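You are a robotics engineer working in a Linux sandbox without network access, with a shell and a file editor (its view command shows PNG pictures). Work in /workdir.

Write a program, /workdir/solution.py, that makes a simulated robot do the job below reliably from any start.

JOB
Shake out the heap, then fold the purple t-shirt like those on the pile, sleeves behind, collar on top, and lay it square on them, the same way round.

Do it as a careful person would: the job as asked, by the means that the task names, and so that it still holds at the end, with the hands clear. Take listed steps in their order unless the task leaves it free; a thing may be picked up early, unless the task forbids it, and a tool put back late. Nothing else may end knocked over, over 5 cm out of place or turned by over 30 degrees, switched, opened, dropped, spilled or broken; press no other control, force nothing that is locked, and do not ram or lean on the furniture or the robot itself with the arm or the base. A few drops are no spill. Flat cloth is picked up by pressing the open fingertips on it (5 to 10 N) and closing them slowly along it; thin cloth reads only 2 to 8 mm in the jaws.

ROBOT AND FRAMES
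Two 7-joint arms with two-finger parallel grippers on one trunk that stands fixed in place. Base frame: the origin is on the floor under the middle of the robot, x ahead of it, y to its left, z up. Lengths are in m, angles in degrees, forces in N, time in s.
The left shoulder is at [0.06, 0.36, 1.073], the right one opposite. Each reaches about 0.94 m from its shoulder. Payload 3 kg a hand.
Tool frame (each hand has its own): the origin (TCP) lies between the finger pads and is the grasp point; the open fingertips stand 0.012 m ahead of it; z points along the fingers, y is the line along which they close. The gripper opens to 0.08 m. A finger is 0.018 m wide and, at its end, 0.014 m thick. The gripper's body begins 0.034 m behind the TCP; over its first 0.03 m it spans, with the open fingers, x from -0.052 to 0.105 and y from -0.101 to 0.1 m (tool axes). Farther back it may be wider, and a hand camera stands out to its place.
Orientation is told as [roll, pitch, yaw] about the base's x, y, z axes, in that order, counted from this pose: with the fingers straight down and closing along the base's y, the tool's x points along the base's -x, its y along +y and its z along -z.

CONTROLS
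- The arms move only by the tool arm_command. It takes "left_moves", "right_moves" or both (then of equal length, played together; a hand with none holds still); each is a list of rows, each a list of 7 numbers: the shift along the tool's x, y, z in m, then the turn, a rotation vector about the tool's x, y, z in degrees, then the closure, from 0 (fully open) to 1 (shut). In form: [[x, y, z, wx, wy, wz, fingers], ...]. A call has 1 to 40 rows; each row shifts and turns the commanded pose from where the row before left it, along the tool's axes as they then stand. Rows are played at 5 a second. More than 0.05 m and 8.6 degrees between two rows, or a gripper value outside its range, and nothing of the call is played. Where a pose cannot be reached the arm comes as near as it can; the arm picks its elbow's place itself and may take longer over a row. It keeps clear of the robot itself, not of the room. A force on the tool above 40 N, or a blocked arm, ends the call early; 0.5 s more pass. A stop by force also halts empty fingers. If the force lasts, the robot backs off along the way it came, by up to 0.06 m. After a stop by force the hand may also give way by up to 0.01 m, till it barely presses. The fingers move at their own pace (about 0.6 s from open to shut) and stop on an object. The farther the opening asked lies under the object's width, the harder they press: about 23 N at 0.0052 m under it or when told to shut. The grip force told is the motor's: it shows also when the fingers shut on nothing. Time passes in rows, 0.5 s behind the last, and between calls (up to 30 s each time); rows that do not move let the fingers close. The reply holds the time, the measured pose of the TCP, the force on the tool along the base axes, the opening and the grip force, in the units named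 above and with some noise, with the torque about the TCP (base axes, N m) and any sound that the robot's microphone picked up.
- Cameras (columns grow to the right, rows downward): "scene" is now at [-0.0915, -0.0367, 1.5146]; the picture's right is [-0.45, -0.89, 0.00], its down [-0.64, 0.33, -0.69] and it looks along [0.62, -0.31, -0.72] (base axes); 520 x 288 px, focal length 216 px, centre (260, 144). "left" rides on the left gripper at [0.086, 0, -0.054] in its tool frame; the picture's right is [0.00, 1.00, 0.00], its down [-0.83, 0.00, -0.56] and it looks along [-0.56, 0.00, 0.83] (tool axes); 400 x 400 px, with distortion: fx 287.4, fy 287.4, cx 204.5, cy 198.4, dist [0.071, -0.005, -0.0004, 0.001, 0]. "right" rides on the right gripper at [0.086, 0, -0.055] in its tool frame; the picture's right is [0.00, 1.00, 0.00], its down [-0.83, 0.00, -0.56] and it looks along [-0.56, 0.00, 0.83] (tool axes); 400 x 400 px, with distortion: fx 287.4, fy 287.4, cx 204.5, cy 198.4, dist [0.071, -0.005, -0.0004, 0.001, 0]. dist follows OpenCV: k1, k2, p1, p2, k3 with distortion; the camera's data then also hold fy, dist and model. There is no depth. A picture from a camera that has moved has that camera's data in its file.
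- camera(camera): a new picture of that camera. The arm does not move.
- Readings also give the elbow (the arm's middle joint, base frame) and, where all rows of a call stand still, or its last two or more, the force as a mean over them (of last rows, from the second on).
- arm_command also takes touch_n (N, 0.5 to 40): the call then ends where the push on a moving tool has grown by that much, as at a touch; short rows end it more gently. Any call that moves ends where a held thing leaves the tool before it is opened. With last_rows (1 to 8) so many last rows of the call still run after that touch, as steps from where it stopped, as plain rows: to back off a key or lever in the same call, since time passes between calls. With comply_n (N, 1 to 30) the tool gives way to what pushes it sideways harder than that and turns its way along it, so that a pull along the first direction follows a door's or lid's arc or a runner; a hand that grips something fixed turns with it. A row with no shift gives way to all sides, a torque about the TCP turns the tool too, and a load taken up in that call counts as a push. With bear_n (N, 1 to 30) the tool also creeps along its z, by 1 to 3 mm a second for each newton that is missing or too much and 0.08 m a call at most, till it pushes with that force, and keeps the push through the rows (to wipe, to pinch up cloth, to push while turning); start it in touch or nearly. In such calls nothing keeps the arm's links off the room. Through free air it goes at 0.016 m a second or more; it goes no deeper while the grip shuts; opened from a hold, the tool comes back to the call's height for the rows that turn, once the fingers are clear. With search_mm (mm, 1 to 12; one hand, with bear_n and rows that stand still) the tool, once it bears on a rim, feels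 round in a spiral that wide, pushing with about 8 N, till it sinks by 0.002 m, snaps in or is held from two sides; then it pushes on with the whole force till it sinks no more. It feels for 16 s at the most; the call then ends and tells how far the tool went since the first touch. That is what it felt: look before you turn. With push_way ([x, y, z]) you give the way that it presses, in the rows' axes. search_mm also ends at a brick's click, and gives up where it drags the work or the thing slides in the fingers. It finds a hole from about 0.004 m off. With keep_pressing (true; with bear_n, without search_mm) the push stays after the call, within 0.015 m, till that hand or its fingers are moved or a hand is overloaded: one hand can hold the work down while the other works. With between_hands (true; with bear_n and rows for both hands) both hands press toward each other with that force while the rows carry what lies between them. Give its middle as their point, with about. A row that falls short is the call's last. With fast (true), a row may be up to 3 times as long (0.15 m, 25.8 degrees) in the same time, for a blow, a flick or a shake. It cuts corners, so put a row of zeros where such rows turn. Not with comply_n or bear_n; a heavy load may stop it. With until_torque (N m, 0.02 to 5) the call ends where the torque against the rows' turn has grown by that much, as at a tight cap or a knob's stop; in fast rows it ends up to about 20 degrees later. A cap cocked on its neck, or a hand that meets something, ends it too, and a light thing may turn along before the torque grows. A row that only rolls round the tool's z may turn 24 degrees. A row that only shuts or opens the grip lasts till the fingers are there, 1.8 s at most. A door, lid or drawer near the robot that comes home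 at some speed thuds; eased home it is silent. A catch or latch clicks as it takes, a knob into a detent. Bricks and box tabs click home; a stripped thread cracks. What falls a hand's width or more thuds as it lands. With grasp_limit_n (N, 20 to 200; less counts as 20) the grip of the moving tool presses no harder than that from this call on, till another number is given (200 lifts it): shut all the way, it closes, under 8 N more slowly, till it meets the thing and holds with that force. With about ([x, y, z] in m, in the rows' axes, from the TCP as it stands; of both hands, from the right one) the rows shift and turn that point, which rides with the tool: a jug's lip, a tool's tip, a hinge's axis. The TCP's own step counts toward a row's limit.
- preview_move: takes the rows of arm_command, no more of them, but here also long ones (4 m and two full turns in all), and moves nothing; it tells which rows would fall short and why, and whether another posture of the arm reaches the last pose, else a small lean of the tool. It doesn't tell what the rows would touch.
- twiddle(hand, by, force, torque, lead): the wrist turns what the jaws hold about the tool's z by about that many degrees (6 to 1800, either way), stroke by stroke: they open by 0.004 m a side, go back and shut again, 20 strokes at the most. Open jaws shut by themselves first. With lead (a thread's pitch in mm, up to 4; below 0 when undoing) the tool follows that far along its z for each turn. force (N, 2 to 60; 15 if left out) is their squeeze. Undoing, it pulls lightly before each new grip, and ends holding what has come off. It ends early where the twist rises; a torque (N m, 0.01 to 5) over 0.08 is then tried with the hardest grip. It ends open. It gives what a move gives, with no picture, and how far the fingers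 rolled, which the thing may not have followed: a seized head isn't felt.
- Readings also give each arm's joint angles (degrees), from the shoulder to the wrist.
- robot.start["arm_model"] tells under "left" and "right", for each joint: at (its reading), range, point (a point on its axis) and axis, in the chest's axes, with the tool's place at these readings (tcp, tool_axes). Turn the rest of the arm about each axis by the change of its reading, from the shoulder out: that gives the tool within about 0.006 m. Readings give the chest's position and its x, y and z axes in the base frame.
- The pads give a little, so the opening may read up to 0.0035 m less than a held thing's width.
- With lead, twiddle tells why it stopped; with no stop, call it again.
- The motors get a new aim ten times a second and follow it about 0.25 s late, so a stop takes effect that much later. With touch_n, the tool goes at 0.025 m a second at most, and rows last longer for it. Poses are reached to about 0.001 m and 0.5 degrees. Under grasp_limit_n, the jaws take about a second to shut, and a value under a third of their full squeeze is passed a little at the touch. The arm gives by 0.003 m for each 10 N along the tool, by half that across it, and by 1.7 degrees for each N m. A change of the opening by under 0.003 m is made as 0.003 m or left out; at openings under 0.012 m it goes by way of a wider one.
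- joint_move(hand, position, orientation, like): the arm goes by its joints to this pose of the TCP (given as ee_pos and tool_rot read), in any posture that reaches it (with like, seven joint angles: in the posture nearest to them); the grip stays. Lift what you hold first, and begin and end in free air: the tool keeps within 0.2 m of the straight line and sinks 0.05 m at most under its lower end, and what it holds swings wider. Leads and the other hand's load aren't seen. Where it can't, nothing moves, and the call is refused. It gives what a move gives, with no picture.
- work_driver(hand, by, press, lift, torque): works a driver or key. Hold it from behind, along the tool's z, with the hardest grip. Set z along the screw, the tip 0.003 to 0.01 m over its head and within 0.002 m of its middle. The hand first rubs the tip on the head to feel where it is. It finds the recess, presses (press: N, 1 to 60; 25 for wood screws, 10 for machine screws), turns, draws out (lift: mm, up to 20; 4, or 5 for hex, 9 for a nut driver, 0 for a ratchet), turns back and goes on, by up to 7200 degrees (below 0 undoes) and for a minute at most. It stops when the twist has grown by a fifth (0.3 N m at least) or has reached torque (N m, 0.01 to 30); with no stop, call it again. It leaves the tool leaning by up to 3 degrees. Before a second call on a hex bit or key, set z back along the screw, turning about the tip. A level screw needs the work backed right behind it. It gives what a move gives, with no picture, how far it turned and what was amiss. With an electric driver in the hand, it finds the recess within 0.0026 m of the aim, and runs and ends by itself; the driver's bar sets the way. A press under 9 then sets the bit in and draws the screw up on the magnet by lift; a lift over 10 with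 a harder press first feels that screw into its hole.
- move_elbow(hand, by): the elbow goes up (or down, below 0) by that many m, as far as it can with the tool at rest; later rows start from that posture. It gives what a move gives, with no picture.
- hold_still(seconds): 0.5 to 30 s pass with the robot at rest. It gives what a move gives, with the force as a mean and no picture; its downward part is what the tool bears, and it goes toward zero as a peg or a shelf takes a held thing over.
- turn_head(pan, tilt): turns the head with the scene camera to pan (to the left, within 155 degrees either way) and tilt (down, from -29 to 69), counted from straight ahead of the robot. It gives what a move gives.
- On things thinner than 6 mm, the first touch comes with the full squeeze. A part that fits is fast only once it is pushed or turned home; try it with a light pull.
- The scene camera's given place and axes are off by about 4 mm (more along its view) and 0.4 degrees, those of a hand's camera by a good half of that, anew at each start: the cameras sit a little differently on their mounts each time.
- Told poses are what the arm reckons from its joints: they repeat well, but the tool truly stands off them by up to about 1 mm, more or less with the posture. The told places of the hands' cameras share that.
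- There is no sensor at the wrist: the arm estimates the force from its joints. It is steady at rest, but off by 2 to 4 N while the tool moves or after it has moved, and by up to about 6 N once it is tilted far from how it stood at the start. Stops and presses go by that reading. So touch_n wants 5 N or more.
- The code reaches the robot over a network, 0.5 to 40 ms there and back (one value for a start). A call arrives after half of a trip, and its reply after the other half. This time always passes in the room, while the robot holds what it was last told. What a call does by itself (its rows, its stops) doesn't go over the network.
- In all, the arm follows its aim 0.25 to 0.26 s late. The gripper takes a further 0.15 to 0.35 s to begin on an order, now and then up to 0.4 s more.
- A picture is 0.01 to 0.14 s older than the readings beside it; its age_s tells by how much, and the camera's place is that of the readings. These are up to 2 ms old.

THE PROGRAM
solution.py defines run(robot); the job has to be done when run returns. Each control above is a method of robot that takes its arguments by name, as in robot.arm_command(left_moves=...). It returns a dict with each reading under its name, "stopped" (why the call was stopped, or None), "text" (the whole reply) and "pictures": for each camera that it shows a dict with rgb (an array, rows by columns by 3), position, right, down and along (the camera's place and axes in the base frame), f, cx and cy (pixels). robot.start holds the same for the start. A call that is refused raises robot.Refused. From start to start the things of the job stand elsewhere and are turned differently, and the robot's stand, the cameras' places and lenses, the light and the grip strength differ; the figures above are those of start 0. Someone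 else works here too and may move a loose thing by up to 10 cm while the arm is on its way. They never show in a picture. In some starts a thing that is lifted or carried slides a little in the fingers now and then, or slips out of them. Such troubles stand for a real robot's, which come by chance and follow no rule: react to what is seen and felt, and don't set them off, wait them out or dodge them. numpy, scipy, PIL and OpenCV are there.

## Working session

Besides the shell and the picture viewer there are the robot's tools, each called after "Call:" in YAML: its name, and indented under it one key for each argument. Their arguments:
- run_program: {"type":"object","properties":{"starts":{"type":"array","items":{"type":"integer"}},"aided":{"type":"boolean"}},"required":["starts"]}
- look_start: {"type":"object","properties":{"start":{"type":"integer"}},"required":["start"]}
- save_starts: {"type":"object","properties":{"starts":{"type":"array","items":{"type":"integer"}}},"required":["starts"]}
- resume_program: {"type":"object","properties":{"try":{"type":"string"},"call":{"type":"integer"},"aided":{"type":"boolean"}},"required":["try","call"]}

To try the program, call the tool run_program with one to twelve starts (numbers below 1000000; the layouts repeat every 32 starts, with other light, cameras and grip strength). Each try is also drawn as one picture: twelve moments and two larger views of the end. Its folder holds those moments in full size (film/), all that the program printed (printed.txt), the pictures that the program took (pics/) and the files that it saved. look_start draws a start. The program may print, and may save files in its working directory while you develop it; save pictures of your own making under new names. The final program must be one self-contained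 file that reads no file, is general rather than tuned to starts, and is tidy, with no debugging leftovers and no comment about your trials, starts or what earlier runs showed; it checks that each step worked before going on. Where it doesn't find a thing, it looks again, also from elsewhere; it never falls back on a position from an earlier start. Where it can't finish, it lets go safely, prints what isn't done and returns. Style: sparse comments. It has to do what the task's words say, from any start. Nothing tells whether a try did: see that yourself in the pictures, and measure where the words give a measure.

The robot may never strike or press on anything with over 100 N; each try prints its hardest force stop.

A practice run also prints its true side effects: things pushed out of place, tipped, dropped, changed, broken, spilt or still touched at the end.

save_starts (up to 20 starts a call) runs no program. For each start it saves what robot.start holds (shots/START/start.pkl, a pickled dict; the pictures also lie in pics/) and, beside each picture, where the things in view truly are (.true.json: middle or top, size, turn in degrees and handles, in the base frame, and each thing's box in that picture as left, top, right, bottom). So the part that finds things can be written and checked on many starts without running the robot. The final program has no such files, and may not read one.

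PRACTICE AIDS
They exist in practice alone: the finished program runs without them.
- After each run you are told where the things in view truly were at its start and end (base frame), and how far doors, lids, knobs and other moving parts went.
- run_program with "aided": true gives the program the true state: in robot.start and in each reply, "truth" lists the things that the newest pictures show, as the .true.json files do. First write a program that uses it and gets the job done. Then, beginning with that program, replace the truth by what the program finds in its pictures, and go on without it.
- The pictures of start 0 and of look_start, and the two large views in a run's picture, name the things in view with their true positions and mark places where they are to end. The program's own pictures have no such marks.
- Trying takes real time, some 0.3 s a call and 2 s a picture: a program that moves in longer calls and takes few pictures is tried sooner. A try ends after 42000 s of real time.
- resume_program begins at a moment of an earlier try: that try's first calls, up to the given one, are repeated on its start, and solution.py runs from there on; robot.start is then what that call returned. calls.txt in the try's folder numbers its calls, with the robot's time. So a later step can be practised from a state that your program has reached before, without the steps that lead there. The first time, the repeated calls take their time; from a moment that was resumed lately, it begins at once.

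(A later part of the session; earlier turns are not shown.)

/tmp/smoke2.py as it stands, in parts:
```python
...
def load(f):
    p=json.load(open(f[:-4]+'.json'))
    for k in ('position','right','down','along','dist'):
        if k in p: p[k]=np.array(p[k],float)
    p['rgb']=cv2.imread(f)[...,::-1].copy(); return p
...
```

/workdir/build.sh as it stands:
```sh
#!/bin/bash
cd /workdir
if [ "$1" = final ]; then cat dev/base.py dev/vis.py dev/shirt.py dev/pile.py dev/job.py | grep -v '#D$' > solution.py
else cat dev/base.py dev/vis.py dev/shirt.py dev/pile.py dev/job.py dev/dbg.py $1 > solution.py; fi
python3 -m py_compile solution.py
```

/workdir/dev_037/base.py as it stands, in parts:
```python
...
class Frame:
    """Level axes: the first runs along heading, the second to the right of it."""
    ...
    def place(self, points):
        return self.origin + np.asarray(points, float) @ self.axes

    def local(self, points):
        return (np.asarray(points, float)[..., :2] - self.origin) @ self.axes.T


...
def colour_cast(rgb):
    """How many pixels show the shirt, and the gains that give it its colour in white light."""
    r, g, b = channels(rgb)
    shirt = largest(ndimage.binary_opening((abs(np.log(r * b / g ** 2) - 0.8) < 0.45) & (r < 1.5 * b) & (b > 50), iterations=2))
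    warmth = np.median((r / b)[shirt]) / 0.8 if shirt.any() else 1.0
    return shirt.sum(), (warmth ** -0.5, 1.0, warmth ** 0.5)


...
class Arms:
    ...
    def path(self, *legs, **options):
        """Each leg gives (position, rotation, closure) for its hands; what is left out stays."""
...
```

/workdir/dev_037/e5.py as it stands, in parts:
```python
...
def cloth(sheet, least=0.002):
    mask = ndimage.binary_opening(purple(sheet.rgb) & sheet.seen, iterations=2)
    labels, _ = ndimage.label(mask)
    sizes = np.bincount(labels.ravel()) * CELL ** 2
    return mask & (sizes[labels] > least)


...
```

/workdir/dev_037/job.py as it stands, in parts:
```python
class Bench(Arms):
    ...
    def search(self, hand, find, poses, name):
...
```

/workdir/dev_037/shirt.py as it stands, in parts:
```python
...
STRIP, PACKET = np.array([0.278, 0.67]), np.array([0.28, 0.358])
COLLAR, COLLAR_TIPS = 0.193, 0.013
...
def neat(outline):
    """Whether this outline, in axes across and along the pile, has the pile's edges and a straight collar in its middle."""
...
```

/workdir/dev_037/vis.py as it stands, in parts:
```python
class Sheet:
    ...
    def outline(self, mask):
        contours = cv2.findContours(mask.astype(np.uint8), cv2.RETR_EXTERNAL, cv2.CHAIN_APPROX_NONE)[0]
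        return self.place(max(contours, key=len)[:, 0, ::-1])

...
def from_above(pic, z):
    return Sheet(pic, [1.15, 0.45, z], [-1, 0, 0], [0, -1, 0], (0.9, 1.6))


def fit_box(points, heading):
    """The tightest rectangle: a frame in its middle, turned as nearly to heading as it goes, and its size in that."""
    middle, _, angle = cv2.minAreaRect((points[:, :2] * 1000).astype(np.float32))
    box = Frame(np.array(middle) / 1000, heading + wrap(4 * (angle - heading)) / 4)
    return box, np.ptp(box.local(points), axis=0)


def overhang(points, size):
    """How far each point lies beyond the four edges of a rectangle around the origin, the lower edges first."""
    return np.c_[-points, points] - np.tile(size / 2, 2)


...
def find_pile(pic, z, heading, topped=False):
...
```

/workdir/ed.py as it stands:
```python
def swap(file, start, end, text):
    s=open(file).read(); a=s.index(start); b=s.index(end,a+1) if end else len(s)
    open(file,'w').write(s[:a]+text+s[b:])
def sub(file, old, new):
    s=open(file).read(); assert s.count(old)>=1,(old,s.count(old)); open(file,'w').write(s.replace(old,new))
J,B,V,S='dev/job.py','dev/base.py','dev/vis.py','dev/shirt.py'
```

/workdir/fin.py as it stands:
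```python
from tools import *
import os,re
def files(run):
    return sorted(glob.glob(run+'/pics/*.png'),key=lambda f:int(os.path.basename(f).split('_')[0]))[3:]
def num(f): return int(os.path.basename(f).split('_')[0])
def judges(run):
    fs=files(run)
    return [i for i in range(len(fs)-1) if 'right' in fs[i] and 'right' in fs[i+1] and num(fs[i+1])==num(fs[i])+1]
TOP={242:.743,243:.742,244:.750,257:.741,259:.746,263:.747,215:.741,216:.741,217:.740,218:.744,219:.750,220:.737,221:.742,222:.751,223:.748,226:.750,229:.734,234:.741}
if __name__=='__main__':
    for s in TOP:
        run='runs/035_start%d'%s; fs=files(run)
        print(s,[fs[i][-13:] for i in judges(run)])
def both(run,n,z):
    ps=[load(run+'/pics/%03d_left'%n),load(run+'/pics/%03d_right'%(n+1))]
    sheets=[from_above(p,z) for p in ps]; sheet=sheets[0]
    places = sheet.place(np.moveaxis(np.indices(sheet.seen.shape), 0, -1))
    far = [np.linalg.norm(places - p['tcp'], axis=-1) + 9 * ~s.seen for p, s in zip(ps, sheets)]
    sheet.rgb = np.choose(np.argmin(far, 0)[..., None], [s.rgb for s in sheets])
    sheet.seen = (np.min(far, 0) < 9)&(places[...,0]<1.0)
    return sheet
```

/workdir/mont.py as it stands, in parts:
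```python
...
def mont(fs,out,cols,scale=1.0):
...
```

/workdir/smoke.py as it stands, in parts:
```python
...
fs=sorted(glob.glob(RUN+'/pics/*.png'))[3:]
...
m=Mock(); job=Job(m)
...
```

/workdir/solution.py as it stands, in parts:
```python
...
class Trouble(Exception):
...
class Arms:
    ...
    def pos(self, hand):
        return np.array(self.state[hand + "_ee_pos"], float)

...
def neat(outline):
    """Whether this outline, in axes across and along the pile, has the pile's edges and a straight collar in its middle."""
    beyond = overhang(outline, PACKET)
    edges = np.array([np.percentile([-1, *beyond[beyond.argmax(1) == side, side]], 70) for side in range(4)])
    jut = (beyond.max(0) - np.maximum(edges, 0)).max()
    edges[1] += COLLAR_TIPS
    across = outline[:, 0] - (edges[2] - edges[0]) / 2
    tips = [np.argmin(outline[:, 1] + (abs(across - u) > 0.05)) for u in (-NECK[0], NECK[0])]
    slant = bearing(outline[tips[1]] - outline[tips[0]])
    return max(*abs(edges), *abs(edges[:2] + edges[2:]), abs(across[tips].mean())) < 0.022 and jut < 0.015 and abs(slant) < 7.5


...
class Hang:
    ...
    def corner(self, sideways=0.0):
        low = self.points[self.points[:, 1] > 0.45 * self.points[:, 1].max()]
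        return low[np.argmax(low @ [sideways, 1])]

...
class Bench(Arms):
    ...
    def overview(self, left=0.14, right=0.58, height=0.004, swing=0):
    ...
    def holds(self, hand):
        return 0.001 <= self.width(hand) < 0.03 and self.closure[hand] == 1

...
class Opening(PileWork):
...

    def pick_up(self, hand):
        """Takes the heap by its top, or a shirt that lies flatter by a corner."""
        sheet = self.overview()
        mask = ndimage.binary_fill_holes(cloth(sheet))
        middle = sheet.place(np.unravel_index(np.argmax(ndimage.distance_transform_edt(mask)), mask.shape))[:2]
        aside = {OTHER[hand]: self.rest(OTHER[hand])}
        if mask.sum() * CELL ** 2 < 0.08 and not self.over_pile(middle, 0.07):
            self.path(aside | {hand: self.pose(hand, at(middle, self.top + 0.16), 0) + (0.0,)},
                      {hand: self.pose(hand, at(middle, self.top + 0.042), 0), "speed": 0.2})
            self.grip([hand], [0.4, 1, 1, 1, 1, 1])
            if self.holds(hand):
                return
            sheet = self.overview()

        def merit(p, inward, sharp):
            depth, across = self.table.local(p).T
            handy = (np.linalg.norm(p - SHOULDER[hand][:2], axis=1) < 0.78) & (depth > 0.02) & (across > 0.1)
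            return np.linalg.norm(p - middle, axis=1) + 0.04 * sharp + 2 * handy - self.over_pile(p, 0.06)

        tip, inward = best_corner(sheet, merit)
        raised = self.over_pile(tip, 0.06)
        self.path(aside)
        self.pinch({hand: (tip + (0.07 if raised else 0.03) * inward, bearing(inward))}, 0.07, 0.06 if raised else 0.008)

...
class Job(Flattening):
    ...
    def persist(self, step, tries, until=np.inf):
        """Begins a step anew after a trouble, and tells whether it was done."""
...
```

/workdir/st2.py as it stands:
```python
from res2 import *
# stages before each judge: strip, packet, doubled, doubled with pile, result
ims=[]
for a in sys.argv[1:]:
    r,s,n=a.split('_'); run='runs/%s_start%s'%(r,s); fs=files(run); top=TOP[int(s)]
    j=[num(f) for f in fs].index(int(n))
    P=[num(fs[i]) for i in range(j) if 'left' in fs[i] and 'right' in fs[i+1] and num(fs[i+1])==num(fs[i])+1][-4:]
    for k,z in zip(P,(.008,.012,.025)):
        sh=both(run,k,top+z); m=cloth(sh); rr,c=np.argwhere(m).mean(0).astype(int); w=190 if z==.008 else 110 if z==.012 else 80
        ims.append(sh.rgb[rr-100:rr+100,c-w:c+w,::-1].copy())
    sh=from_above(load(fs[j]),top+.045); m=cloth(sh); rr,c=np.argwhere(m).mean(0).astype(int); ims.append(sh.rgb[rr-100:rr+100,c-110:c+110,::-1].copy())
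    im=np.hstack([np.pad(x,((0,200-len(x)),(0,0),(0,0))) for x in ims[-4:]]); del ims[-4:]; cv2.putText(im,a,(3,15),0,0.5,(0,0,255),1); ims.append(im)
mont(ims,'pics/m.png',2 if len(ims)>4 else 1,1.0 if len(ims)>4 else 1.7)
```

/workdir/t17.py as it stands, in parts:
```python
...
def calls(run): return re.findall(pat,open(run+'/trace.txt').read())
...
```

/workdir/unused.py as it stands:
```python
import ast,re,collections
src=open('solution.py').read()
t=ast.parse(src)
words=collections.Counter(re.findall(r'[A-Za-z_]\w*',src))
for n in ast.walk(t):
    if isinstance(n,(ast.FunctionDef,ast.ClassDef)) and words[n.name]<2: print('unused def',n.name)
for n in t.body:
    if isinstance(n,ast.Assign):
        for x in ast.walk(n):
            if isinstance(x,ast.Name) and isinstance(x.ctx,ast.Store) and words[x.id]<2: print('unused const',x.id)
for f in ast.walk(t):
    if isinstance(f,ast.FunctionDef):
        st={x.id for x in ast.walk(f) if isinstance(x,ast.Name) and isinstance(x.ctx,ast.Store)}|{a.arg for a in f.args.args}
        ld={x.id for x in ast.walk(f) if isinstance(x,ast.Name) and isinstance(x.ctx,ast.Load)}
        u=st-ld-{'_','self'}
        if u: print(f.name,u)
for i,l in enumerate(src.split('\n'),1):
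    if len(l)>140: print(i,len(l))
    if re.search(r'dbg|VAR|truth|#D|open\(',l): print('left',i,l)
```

View /workdir/runs/037_start244/film.png

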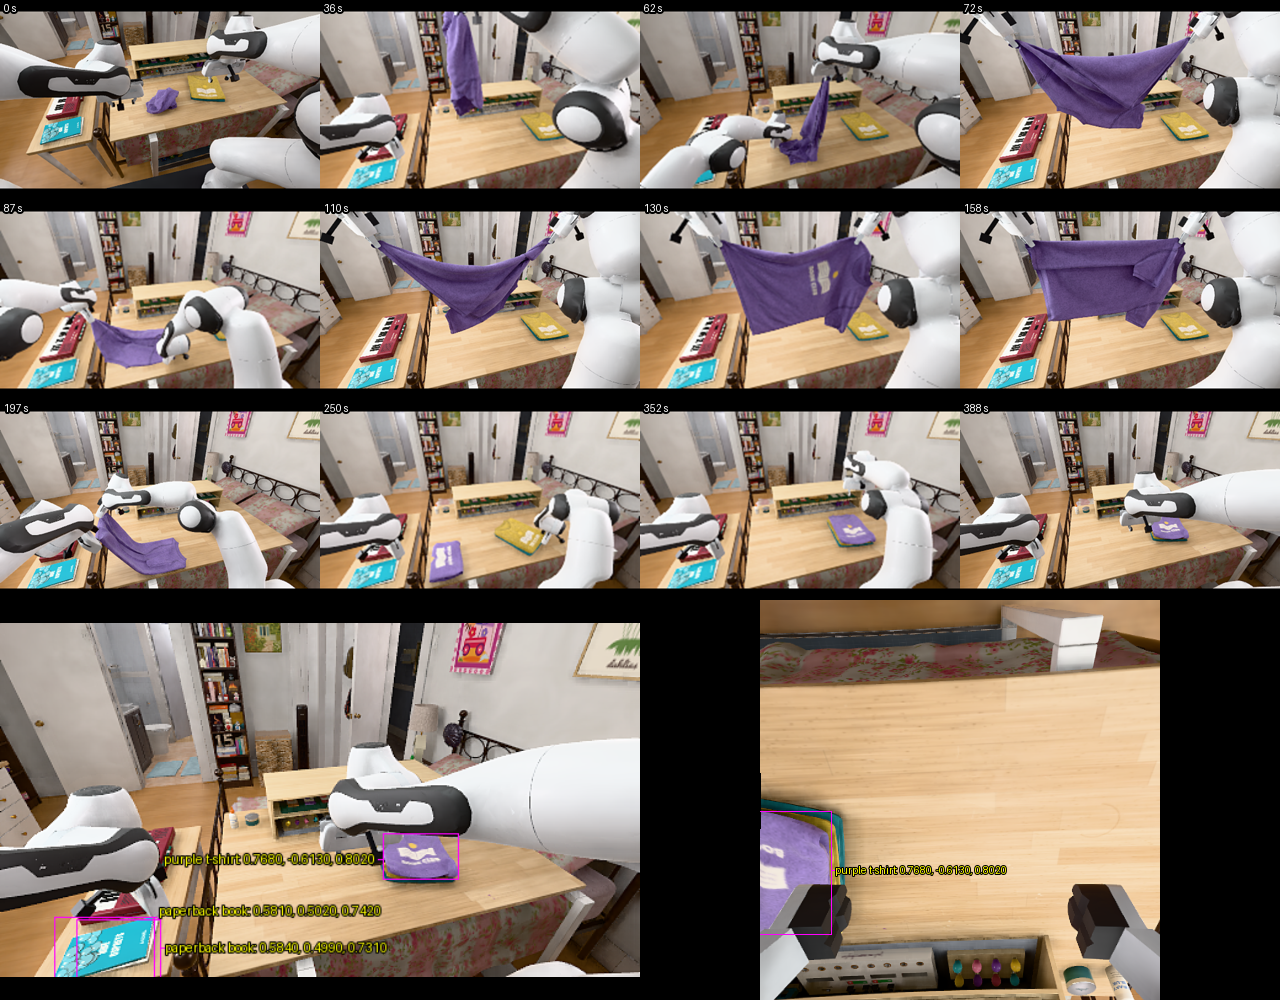

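```bash
cd /workdir && python3 st2.py 037_263_216 037_242_197 037_243_178 037_244_181 037_257_296 037_259_248 && cp pics/m.png pics/m1.png && cat > t49.py <<'EOF'
from res2 import *
for s in (242,243,244,257,259,263):
    run='runs/037_start%d'%s; fs=files(run)
    C=[l.split() for l in open(run+'/calls.txt') if l[0].isdigit()]
    cams=[c for c in C if c[3]=='camera']
    names=[os.path.basename(f)[:-4] for f in fs]
    for c,n in zip(cams,names): c.append(n)
    print(s,len(cams),len(fs))
    print(' '.join(c[4] if c[3]=='camera' else c[3][0]+str(round(float(c[1])-float(C[i-1][1]),1)) for i,c in enumerate(C) if 80<int(c[0])<175))
EOF
python3 t49.py
```

```text
242 55 55
a1.8 a1.9 103_left 104_right a3.5 a3.0 a1.3 a4.5 110_scene a1.2 112_scene a5.5 a1.9 a2.9 117_left 118_right a3.6 a2.8 a5.1 a1.7 a1.9 j2.6 126_left 127_right 128_scene a3.4 a3.0 a1.3 a2.9 133_scene a5.1 a2.5 a2.0 137_left 138_right a3.2 a3.2 a1.9 a3.1 a2.5 a1.7 a2.9 j1.6 149_left 150_right a2.2 a2.6 153_right a2.7 a2.0 a6.1 a0.9 a1.3 160_right a8.6 a9.2 a0.9 a2.6 166_right a2.1 a1.9 a4.5 a0.7 a2.1 173_right a6.4 a1.8 177_right a5.5 a1.3 180_right a7.0 a2.7 184_right a2.4 j2.2 187_left 188_right a3.3 a3.3 a1.8 a4.2 a2.4 a3.5 j2.8 197_right 198_right a0.8 200_right a8.9 a1.3 a1.5 205_right a10.7
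243 51 51
a2.8 101_left 102_right a2.8 a2.8 a5.9 a1.7 a2.1 j2.7 110_left 111_right 112_scene a4.1 a2.5 a1.3 a3.5 118_scene a4.4 a1.7 a2.1 j3.6 124_left 125_right a3.2 a3.2 a3.0 a2.3 a1.8 a2.1 133_left 134_right a2.2 a1.9 137_right a2.0 a1.9 a5.9 a0.9 a1.3 144_right a8.6 a8.5 a0.7 a2.0 150_right a2.1 a1.9 a5.1 a0.8 a1.3 157_right a7.1 a2.9 161_right a7.2 a2.5 164_right a2.4 j1.4 168_left 169_right a3.1 a3.3 a1.4 a4.1 a2.5 a3.5 j2.8 178_right 179_right a1.6 181_right a9.2 a4.1 a1.5 j2.7 187_right a5.6 a1.6 190_right a8.9 a3.7 a2.3 195_right a5.6 a1.6 198_right a2.8
244 57 57
a2.6 a4.6 100_scene a1.1 102_scene a5.7 a1.8 a2.1 107_left 108_right a2.8 a2.9 a5.1 a2.5 a2.7 j3.1 116_left 117_right 118_scene a3.5 a3.3 a2.9 122_scene a5.4 a2.5 a2.9 j1.5 128_left 129_right a3.1 a2.8 a3.0 a2.4 a1.8 a2.7 137_left 138_right a1.7 a1.9 141_right a2.8 a1.7 a6.1 a0.9 a1.3 148_right a8.6 a8.7 a1.1 a1.9 154_right a2.0 a2.1 a5.1 a0.8 a1.4 161_right a6.8 a1.8 165_right a5.0 a1.5 168_right a1.7 j1.7 171_left 172_right a3.1 a3.3 a4.2 a1.9 a3.7 j2.7 181_right 182_right a0.9 184_right a8.9 a1.5 187_right a9.1 a8.2 a2.5 192_right a6.4 a2.9 196_right a5.6 a2.3 199_right a5.7 a2.2 202_right a4.2
257 89 89
a4.7 100_scene a1.2 102_scene a5.5 a1.9 a2.7 107_left 108_right a3.6 a2.9 a1.3 a4.9 a1.8 a2.0 j2.4 117_left 118_right 119_scene a3.5 a3.0 a3.4 123_scene a4.6 a2.5 a1.9 j4.1 129_left 130_right a3.1 a3.3 a1.5 a1.7 a2.5 a3.2 a2.3 a2.5 a2.2 141_left 142_right a2.0 145_left 146_right a3.6 a3.7 a7.0 151_scene a3.8 a2.9 154_right a2.4 a3.3 a6.9 159_scene a3.4 161_left a2.0 a2.8 a4.5 165_scene a1.2 167_scene a1.2 169_scene a1.2 171_scene a1.2 173_scene a1.2 175_scene a3.8 a1.5 a1.6 179_right a3.0 a2.8 a1.3 a4.7 185_scene a1.2 187_scene a5.9 a1.8 a1.9 191_left 192_right a3.5 a2.5 a1.4 a4.6 198_scene a1.3 200_scene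 a5.5
259 70 70
a3.9 103_left a2.0 a2.7 a4.7 108_scene a1.1 110_scene a3.7 a1.5 a1.8 114_right a2.1 a2.8 a5.0 119_scene a1.1 121_scene a1.2 123_scene a4.5 a1.5 a1.7 127_left a2.2 a2.7 a5.3 132_scene a1.2 134_scene a1.1 136_scene a3.8 a1.6 a2.4 140_right a4.3 a3.2 a4.5 145_scene a1.1 147_scene a1.3 149_scene a5.7 a1.7 a3.1 j4.2 155_left 156_right a3.0 a2.5 a1.8 a4.6 161_scene a1.1 163_scene a5.5 a1.7 a2.1 167_left 168_right a2.9 a2.8 a4.9 a1.7 a2.8 j2.6 176_left 177_right 178_scene a3.4 a3.0 a1.8 a2.9 183_scene a4.4 a1.8 a2.1 187_left 188_right a3.3 a2.7 a1.5 a1.5 a2.5 a1.5 a2.3 a2.3 a2.1 a3.4 a3.3 a2.2 a1.9
263 62 62
a1.8 a2.2 j2.2 102_left 103_right a3.4 a2.5 a1.3 a4.5 109_scene a1.2 111_scene a5.3 a1.8 a2.8 116_left 117_right a4.2 a2.5 a1.8 a4.5 123_scene a1.3 125_scene a5.5 a1.9 a2.8 129_left 130_right a3.6 a2.9 a5.1 a1.8 a1.9 j2.5 139_left 140_right 141_scene a3.5 a3.1 a2.9 145_scene a5.1 a2.5 a2.0 149_left 150_right a3.1 a3.3 a1.6 a2.3 a2.5 a2.9 a2.4 a1.7 a2.1 162_left 163_right a1.5 a2.6 166_right a2.7 a2.0 a5.9 a0.9 a1.5 173_right a8.6 a8.6 a1.2 a2.2 179_right a1.9 a2.1 a4.9 a0.9 a1.5 185_right a6.6 a3.0 189_right a6.4 a1.8 192_right a5.8 a1.5 196_right a7.1 a2.9 199_right a5.3 a1.8 202_right a2.3
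```

View /workdir/pics/m1.png

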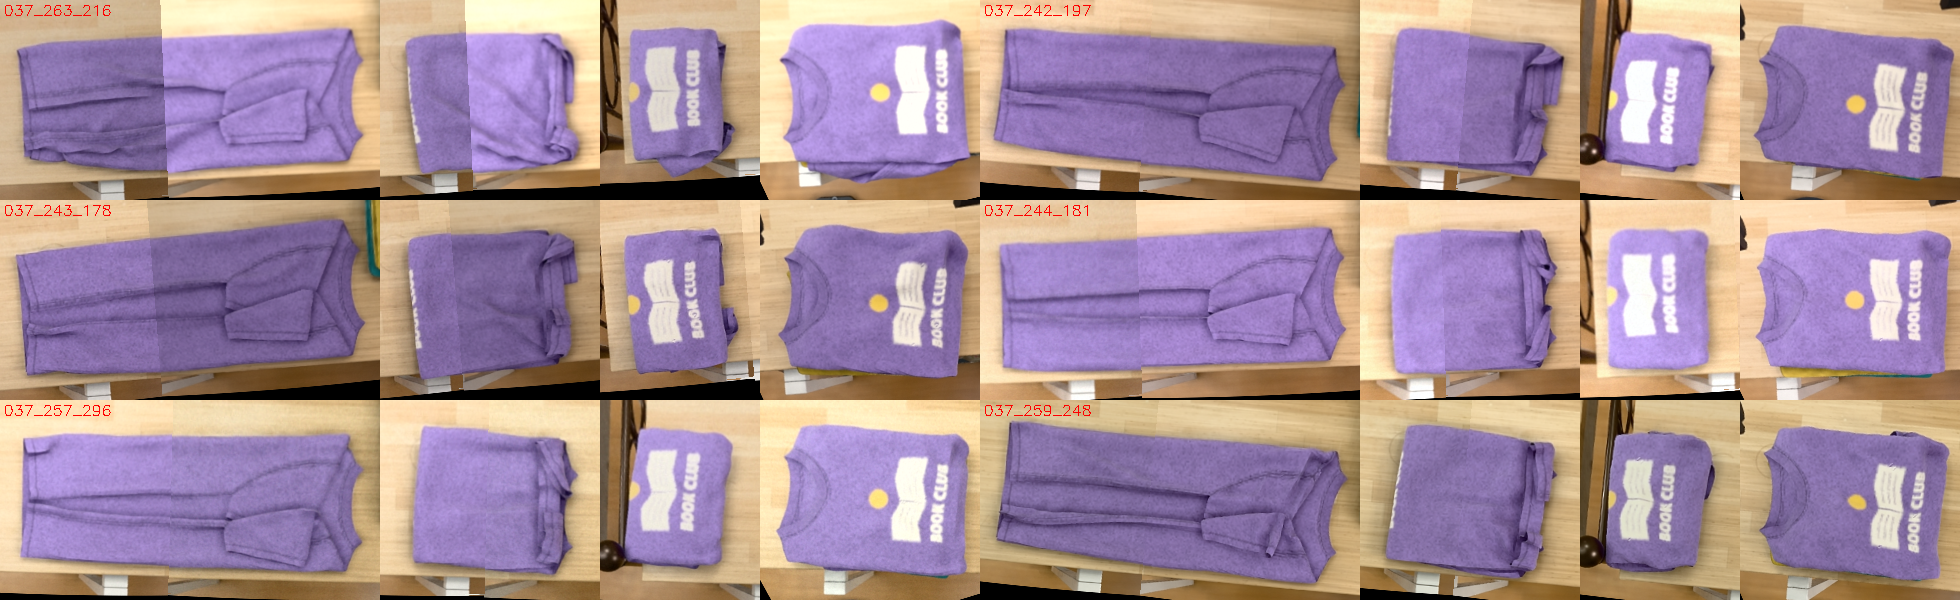

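```bash
cd /workdir && cat > t50.py <<'EOF'
from res2 import *
ims=[]
for s,k,z in ((257,117,.008),(257,129,.012),(257,141,.025),(263,129,.004),(263,139,.008),(263,149,.012)):
    run='runs/037_start%d'%s; sh=both(run,k,TOP[s]+z); m=cloth(sh); rr,c=np.argwhere(m).mean(0).astype(int)
    ims.append(sh.rgb[rr-130:rr+150,max(c-190,0):c+190,::-1].copy())
mont(ims,'pics/m.png',3,1.6)
EOF
python3 t50.py; cat tools.py | head -30
```

```text
import json,glob,sys,numpy as np,cv2
from mont import mont
exec(open('/workdir/dev/base.py').read())
exec(open('/workdir/dev/vis.py').read())
def load(f,w=0.08):
    f=f.replace('.png','')
    p=json.load(open(f+'.json'))
    for k in ('position','right','down','along','dist'):
        if k in p: p[k]=np.array(p[k],float)
    p['rgb']=cv2.imread(f+'.png')[...,::-1].copy()
    if 'dist' in p:
        y=p['right'];z=-0.5632*p['down']+0.8264*p['along'];x=np.cross(y,z);R=np.column_stack([x,y,z])
        p['tcp']=p['position']-R@[0.086,0,-0.054]
        p['fingers']=finger_corners(p['tcp'],R,w)
    return p
def wall(p,x,y0=0.45,y1=-0.65,z0=1.6,z1=0.7,res=0.002):
    Z,Y=np.meshgrid(np.arange(z0,z1,-res),np.arange(y0,y1,-res),indexing='ij')
    uv=project(p,np.stack([Z*0+x,Y,Z],-1)).astype(np.float32)
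    return cv2.remap(p['rgb'][...,::-1],uv[...,0],uv[...,1],cv2.INTER_CUBIC)
def top(p,z,x0=1.1,x1=0.3,y0=0.3,y1=-0.95,res=0.002,grid=True):
    X,Y=np.meshgrid(np.arange(x0,x1,-res),np.arange(y0,y1,-res),indexing='ij')
    uv=project(p,np.stack([X,Y,X*0+z],-1)).astype(np.float32)
    im=cv2.remap(p['rgb'][...,::-1],uv[...,0],uv[...,1],cv2.INTER_CUBIC)
    if grid:
        for x in np.arange(0,1.3,0.1):
            for y in np.arange(-1.2,0.5,0.1):
                cv2.circle(im,(int(round((y0-y)/res)),int(round((x0-x)/res))),2 if abs(y)<1e-6 or abs(x-0.5)<1e-6 else 1,(0,0,255),-1)
    return im
exec(open('/workdir/dev/shirt.py').read())
def dbg(*a): pass
```

View /workdir/pics/m.png

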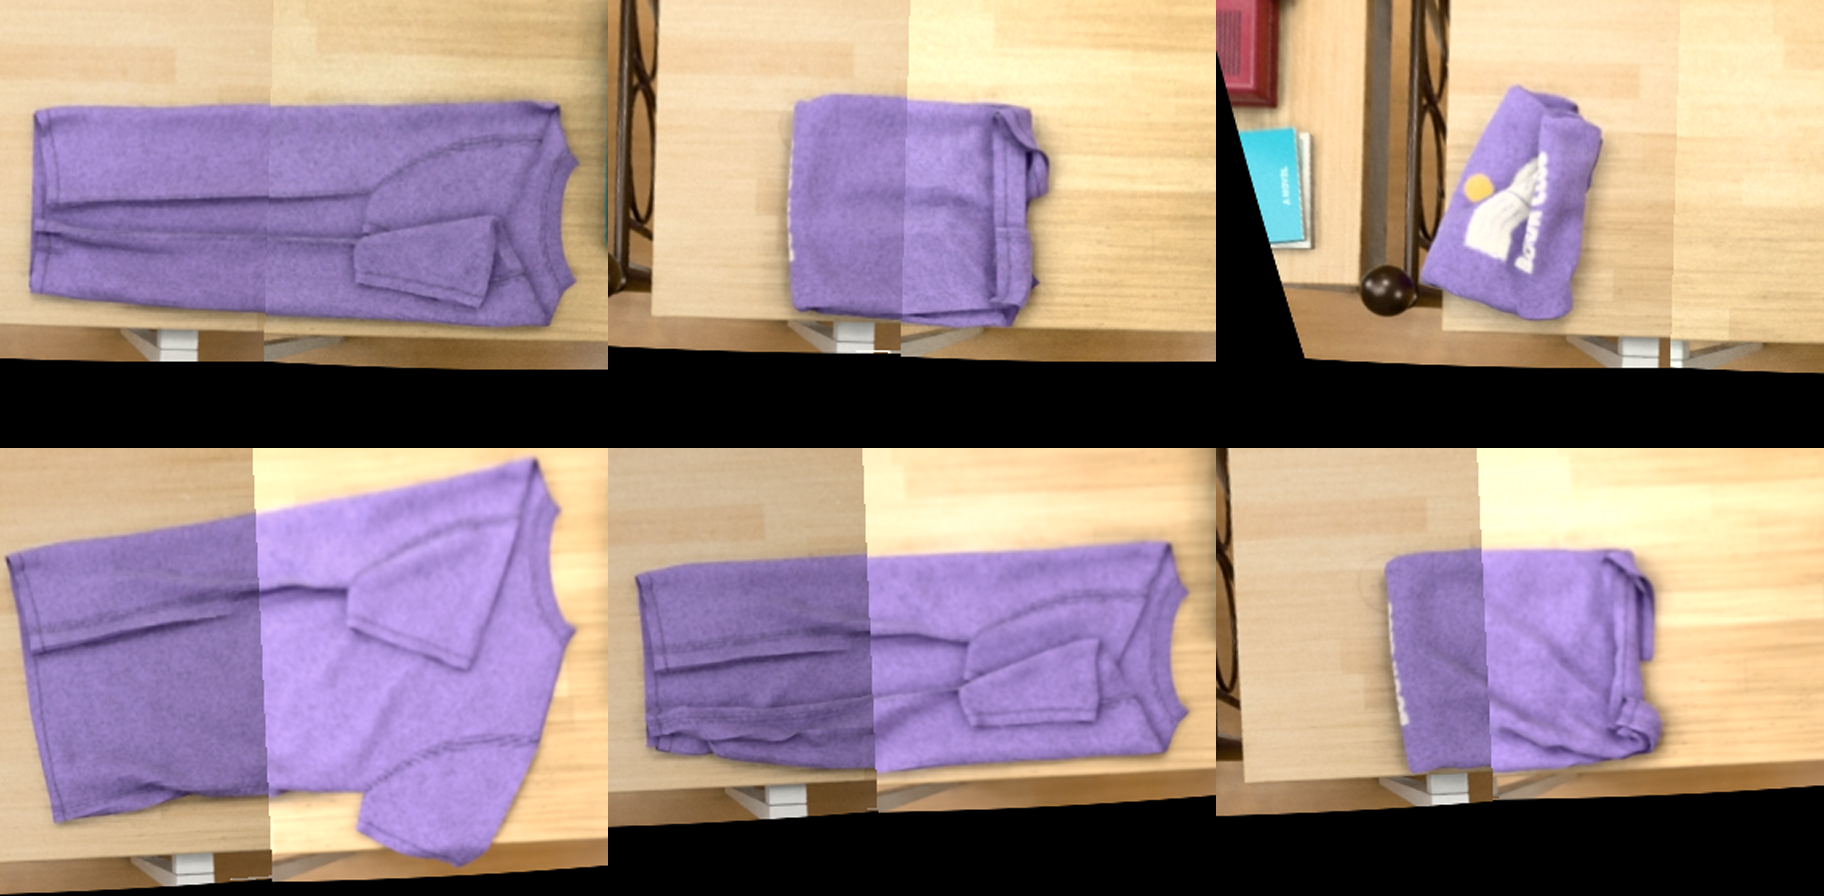

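```bash
cd /workdir && cat > t51.py <<'EOF'
from res2 import *
import pickle
OUT=[]
for run in sorted(glob.glob('runs/03[3567]_start*')):
    s=int(run.split('start')[1]); fs=files(run)
    if os.path.exists(run+'/trace.txt'): top=float(re.search(r'# survey (\S+)',open(run+'/trace.txt').read())[1])
    else: top=TOP[s]
    if run.endswith('035_start226'): continue
    cast={}
    def L(f):
        p=load(f); g=colour_cast(p['rgb'])
        if g[0]>8000: cast[f[-7:]]=g[1]
        p['rgb']=np.minimum(p['rgb']*np.array(cast.get(f[-7:],1))+.5,255).astype(np.uint8); return p
    J=[j for j in judges(run) if 'left' in fs[j-2] and 'right' in fs[j-3] and num(fs[j-2])-num(fs[j-3])<6 and num(fs[j-3])-num(fs[j-4])>1]
    for j in J:
        pic=L(fs[j]); F=find_pile(L(fs[j-3]),top+0.036,90)
        if F is None: continue
        pile=Frame(F.place([0.003,0.002]),F.heading-90)
        sheet=from_above(pic,top+0.05); o=pile.local(sheet.outline(cloth(sheet)))
        beyond=overhang(o,PACKET); edges=np.array([np.percentile([-1,*beyond[beyond.argmax(1)==k,k]],70) for k in range(4)])
        jut=(beyond.max(0)-np.maximum(edges,0)).max(); edges[1]+=COLLAR_TIPS
        P=[num(fs[i]) for i in range(j) if 'left' in fs[i] and 'right' in fs[i+1] and num(fs[i+1])==num(fs[i])+1][-4:]
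        W=[]
        for k,z in zip(P,(.008,.012,.025)):
            sh=both(run,k,top+z); W.append(fit_box(sh.outline(cloth(sh)),0)[1][0])
        r=lambda v:np.round(1000*np.array(v)).astype(int)
        print(run[5:8],s,num(fs[j]),'ok ' if neat(o) else 'REJ','edges',r(edges),'max',r(beyond.max(0)),'jut',r(jut),'box',r(fit_box(o,0)[1]),'stages',r(W))
        OUT.append((run,num(fs[j]),o))
pickle.dump(OUT,open('/tmp/outlines.pkl','wb'))
EOF
python3 t51.py
```

```text
035 215 212 REJ edges [  2   9 -10 -24] max [  4   4  -6 -16] jut 4 box [278 346] stages [270 286 276]
035 215 447 REJ edges [  1  10  -5 -27] max [  3   5   1 -25] jut 5 box [282 339] stages [269 275 278]
035 215 718 ok  edges [ -5   9 -14 -19] max [  0   8  -7 -15] jut 8 box [269 350] stages [267 271 275]
035 216 177 ok  edges [-9  1  0  7] max [-5  0 11  8] jut 11 box [278 370] stages [270 274 282]
035 217 204 ok  edges [  9   6 -11   2] max [15  4 -4 14] jut 12 box [285 375] stages [277 283 279]
035 218 165 REJ edges [ -7 -11  15  12] max [-5 -7 31 16] jut 17 box [306 367] stages [265 283 281]
035 218 375 ok  edges [ 3 -3 16  1] max [ 6 -1 23  7] jut 6 box [304 368] stages [279 294 284]
035 219 212 REJ edges [  8   7  -5 -30] max [ 12   1   3 -25] jut 4 box [291 335] stages [275 278 280]
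035 219 395 ok  edges [ -8   3   5 -19] max [ -5   3  12 -15] jut 7 box [284 341] stages [271 270 278]
035 220 713 ok  edges [-8 -7  5 -3] max [ 0 -7 12  2] jut 7 box [284 349] stages [272 281 271]
035 221 194 ok  edges [-15   5  12   5] max [-10   3  17  11] jut 5 box [284 370] stages [277 273 275]
035 222 208 ok  edges [ 6  2 -8 -1] max [11  2  6  7] jut 7 box [284 358] stages [275 281 282]
035 223 257 ok  edges [-5  0 -3  8] max [ 0  3 10 10] jut 10 box [276 372] stages [267 274 265]
035 229 387 REJ edges [-7  3  8 -9] max [ 3  7 22  3] jut 14 box [281 341] stages [270 276 271]
035 229 569 ok  edges [-2 -2  2 -2] max [ 3 -5 14  1] jut 12 box [283 350] stages [269 281 276]
035 234 194 REJ edges [ -1 -11 -12  -6] max [  2 -10  -2  -2] jut 2 box [276 341] stages [268 267 273]
035 234 428 ok  edges [ 11  12 -15 -17] max [ 17   5 -10 -11] jut 5 box [275 347] stages [274 271 277]
036 10 206 ok  edges [-2  4 -4  7] max [ 2  8  0 15] jut 8 box [280 381] stages [271 278 272]
036 146 299 ok  edges [-15 -12   6   4] max [-14 -15  12   8] jut 6 box [278 351] stages [269 269 263]
036 146 560 ok  edges [ -3   9  -1 -19] max [  0   1   4 -14] jut 4 box [285 343] stages [271 277 271]
036 215 223 ok  edges [-6 14 -3 -4] max [-1  9  2 -2] jut 8 box [277 365] stages [272 272 278]
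036 218 461 REJ edges [12 -3  3 13] max [16 -1 20 19] jut 17 box [306 374] stages [281 299 294]
036 220 245 ok  edges [-14   0   3   9] max [-10  -6   7  11] jut 3 box [276 363] stages [268 272 279]
036 226 352 ok  edges [-3 -2  6  8] max [-1 -3 10 13] jut 4 box [287 368] stages [283 290 287]
036 229 209 ok  edges [0 5 4 4] max [ 3  9  9 10] jut 9 box [293 376] stages [280 279 285]
036 235 192 ok  edges [-2 -2 -7  4] max [ 0 -8  1 14] jut 10 box [278 358] stages [270 282 283]
036 236 173 ok  edges [-9 14  1  3] max [-7 11  8  8] jut 10 box [278 378] stages [276 271 279]
036 237 186 ok  edges [ 6 -6  0 11] max [  7 -14   4  12] jut 4 box [292 357] stages [280 282 292]
036 238 186 ok  edges [-2  9  0 -4] max [0 8 6 3] jut 8 box [286 369] stages [280 280 270]
036 41 216 ok  edges [-12   4   5   9] max [-4  5 10 12] jut 5 box [281 371] stages [266 270 267]
037 242 197 ok  edges [-2  5 -9 13] max [ 2  8 -3 17] jut 8 box [275 379] stages [270 270 270]
037 243 178 ok  edges [-7 -1 10  0] max [-2  1 17  8] jut 8 box [292 359] stages [275 287 281]
037 244 181 ok  edges [-12  10   8   9] max [-6  7 12 17] jut 8 box [285 378] stages [267 286 281]
037 257 296 ok  edges [ 1  9 -4  4] max [ 9  5  2 13] jut 9 box [286 374] stages [274 278 275]
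037 259 248 ok  edges [ 0 -7 -4  5] max [ 4 -6  5 12] jut 6 box [290 361] stages [269 282 281]
037 263 216 REJ edges [19 -3  3  4] max [29  0 11 16] jut 12 box [316 366] stages [272 281 296]
```

```bash
cd /workdir && cat > e40.py <<'EOF'
from ed import *
sub(S,'''    jut = (beyond.max(0) - np.maximum(edges, 0)).max()
''','''    farthest = beyond.max(0)
    jut = (farthest - np.maximum(edges, 0)).max()
''')
sub(S,'''    return max(*abs(edges), *abs(edges[:2] + edges[2:]), abs(across[tips].mean())) < 0.022 and jut < 0.015 and abs(slant) < 7.5
''','''    misses = np.r_[edges, edges[:2] + edges[2:], farthest, farthest[0] + farthest[2], across[tips].mean()]
    return abs(misses).max() < 0.022 and jut < 0.015 and abs(slant) < 7.5
''')
sub(J,'''    def pick_up(self, hand):
        """Takes the heap by its top, or a shirt that lies flatter by a corner."""
        sheet = self.overview()
        mask = ndimage.binary_fill_holes(cloth(sheet))
''','''    def find_shirt(self):
        for left, right in ((0.14, 0.58), (0.0, 0.85)):
            sheet = self.overview(left, right)
            with contextlib.suppress(Trouble):
                return sheet, ndimage.binary_fill_holes(cloth(sheet))
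        raise Trouble("the shirt is not on the table")

    def pick_up(self, hand):
        """Takes the heap by its top, or a shirt that lies flatter by a corner."""
        sheet, mask = self.find_shirt()
''')
EOF
PYTHONPATH=. python3 e40.py && python3 t51.py | cut -c1-16 | tr '\n' ';' && ./build.sh && python3 smoke.py 2>&1 | grep -o "True\|False\|Error.*" | tr '\n' ' '; cat > /tmp/smoke3.py <<'EOF'
src=open('/workdir/smoke.py').read().split("P=[i for")[0]
exec(src)
P=[i for i in range(len(fs)-1) if 'left' in fs[i] and 'right' in fs[i+1] and int(fs[i+1].split('/')[-1][:3])==int(fs[i].split('/')[-1][:3])+1]
m.i=P[0]; job.pick_up('right'); print('\nheld',job.holds('right'),job.pos('right'))
_p=purple
purple=lambda rgb:_p(rgb)&False
print(job.persist(job.find_shirt,1),job.pos('left'),job.pos('right'))
EOF
python3 /tmp/smoke3.py; ./build.sh final && python3 unused.py; grep -n "dbg\|snap(\|mark(" solution.py; grep -n "#" solution.py; cp -r dev dev_038; cp solution.py final_038.py
```

```text
035 215 212 REJ ;035 215 447 REJ ;035 215 718 ok  ;035 216 177 ok  ;035 217 204 ok  ;035 218 165 REJ ;035 218 375 REJ ;035 219 212 REJ ;035 219 395 ok  ;035 220 713 ok  ;035 221 194 ok  ;035 222 208 ok  ;035 223 257 ok  ;035 229 387 REJ ;035 229 569 ok  ;035 234 194 REJ ;035 234 428 ok  ;036 10 206 ok  e;036 146 299 ok  ;036 146 560 ok  ;036 215 223 ok  ;036 218 461 REJ ;036 220 245 ok  ;036 226 352 ok  ;036 229 209 ok  ;036 235 192 ok  ;036 236 173 ok  ;036 237 186 ok  ;036 238 186 ok  ;036 41 216 ok  e;037 242 197 ok  ;037 243 178 ok  ;037 244 181 ok  ;037 257 296 ok  ;037 259 248 ok  ;037 263 216 REJ ;True True True True False True left 002_left.png; right 007_right.png; left 014_left.png; right 015_right.png; 
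held True [ 0.664 -0.294  0.783]
left 027_left.png; right 028_right.png; left 047_left.png; right 068_right.png; find_shirt: the shirt is not on the table
False [0.55143484 0.12620465 1.191     ] [ 0.49584218 -0.72197544  1.191     ]
merit {'inward'}
378:# The flat shirt, as (across from its middle line, up from its hem).
390:# The hanging shirt by what the left and the right hand hold: their span, then its depth every 5 cm across, in cm.
404:# For a hold: the hand that moves on to a hanging corner, how far to the right that is sought, and the hold this gives.
412:# From other holds the right hand begins anew, best at a cuff, which is sought so far to the right.
759:        # The pads rise as they push, so that their friction does not jam the pile on the table.
1035:            # With only one layer held, the hem would fall open.
1043:        # The strip narrows toward the hem, so that the hem stays hidden under the chest.
1130:        # The fingers have only the side flaps, so the hem is taut with the hands a little farther apart.
1145:        # The far hand takes only the upper layers: with the fold held shut, it would land in a pleat.
1177:        # The hands end where the cloth between them belongs once the packet lies in the middle of the pile.
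```

Call:
run_program:
  starts: [245,246,247,248,249,250,251,252,253,254]

```text
start 245: the simulator could not run this start; take another

start 246: the simulator could not run this start; take another

start 247: the simulator could not run this start; take another

start 248: the simulator could not run this start; take another

start 249: the simulator could not run this start; take another

start 250: the simulator could not run this start; take another

start 251: the simulator could not run this start; take another

start 252: the simulator could not run this start; take another

start 253: the simulator could not run this start; take another

start 254: the simulator could not run this start; take another
```

```bash
cd /workdir; ls runs | tail -14; for d in runs/038*; do echo $d; ls $d | head; tail -3 $d/calls.txt; cat $d/printed.txt; done 2>&1 | head -60; df -h /workdir /tmp; du -sh /workdir /workdir/runs; cmp solution.py final_038.py && python3 -c "import solution; print(solution.run)"
```

```text
036_start220
036_start226
036_start229
036_start235
036_start236
036_start237
036_start238
036_start41
037_start242
037_start243
037_start244
037_start257
037_start259
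037_start263
runs/038*
ls: cannot access 'runs/038*': No such file or directory
tail: cannot open 'runs/038*/calls.txt' for reading: No such file or directory
cat: 'runs/038*/printed.txt': No such file or directory
Filesystem      Size  Used Avail Use% Mounted on
/dev/vda        252G  5.5G   76G   7% /
/dev/vda        252G  5.5G   76G   7% /
3.3G	/workdir
<function run at 0x7ff7c23dc860>
```

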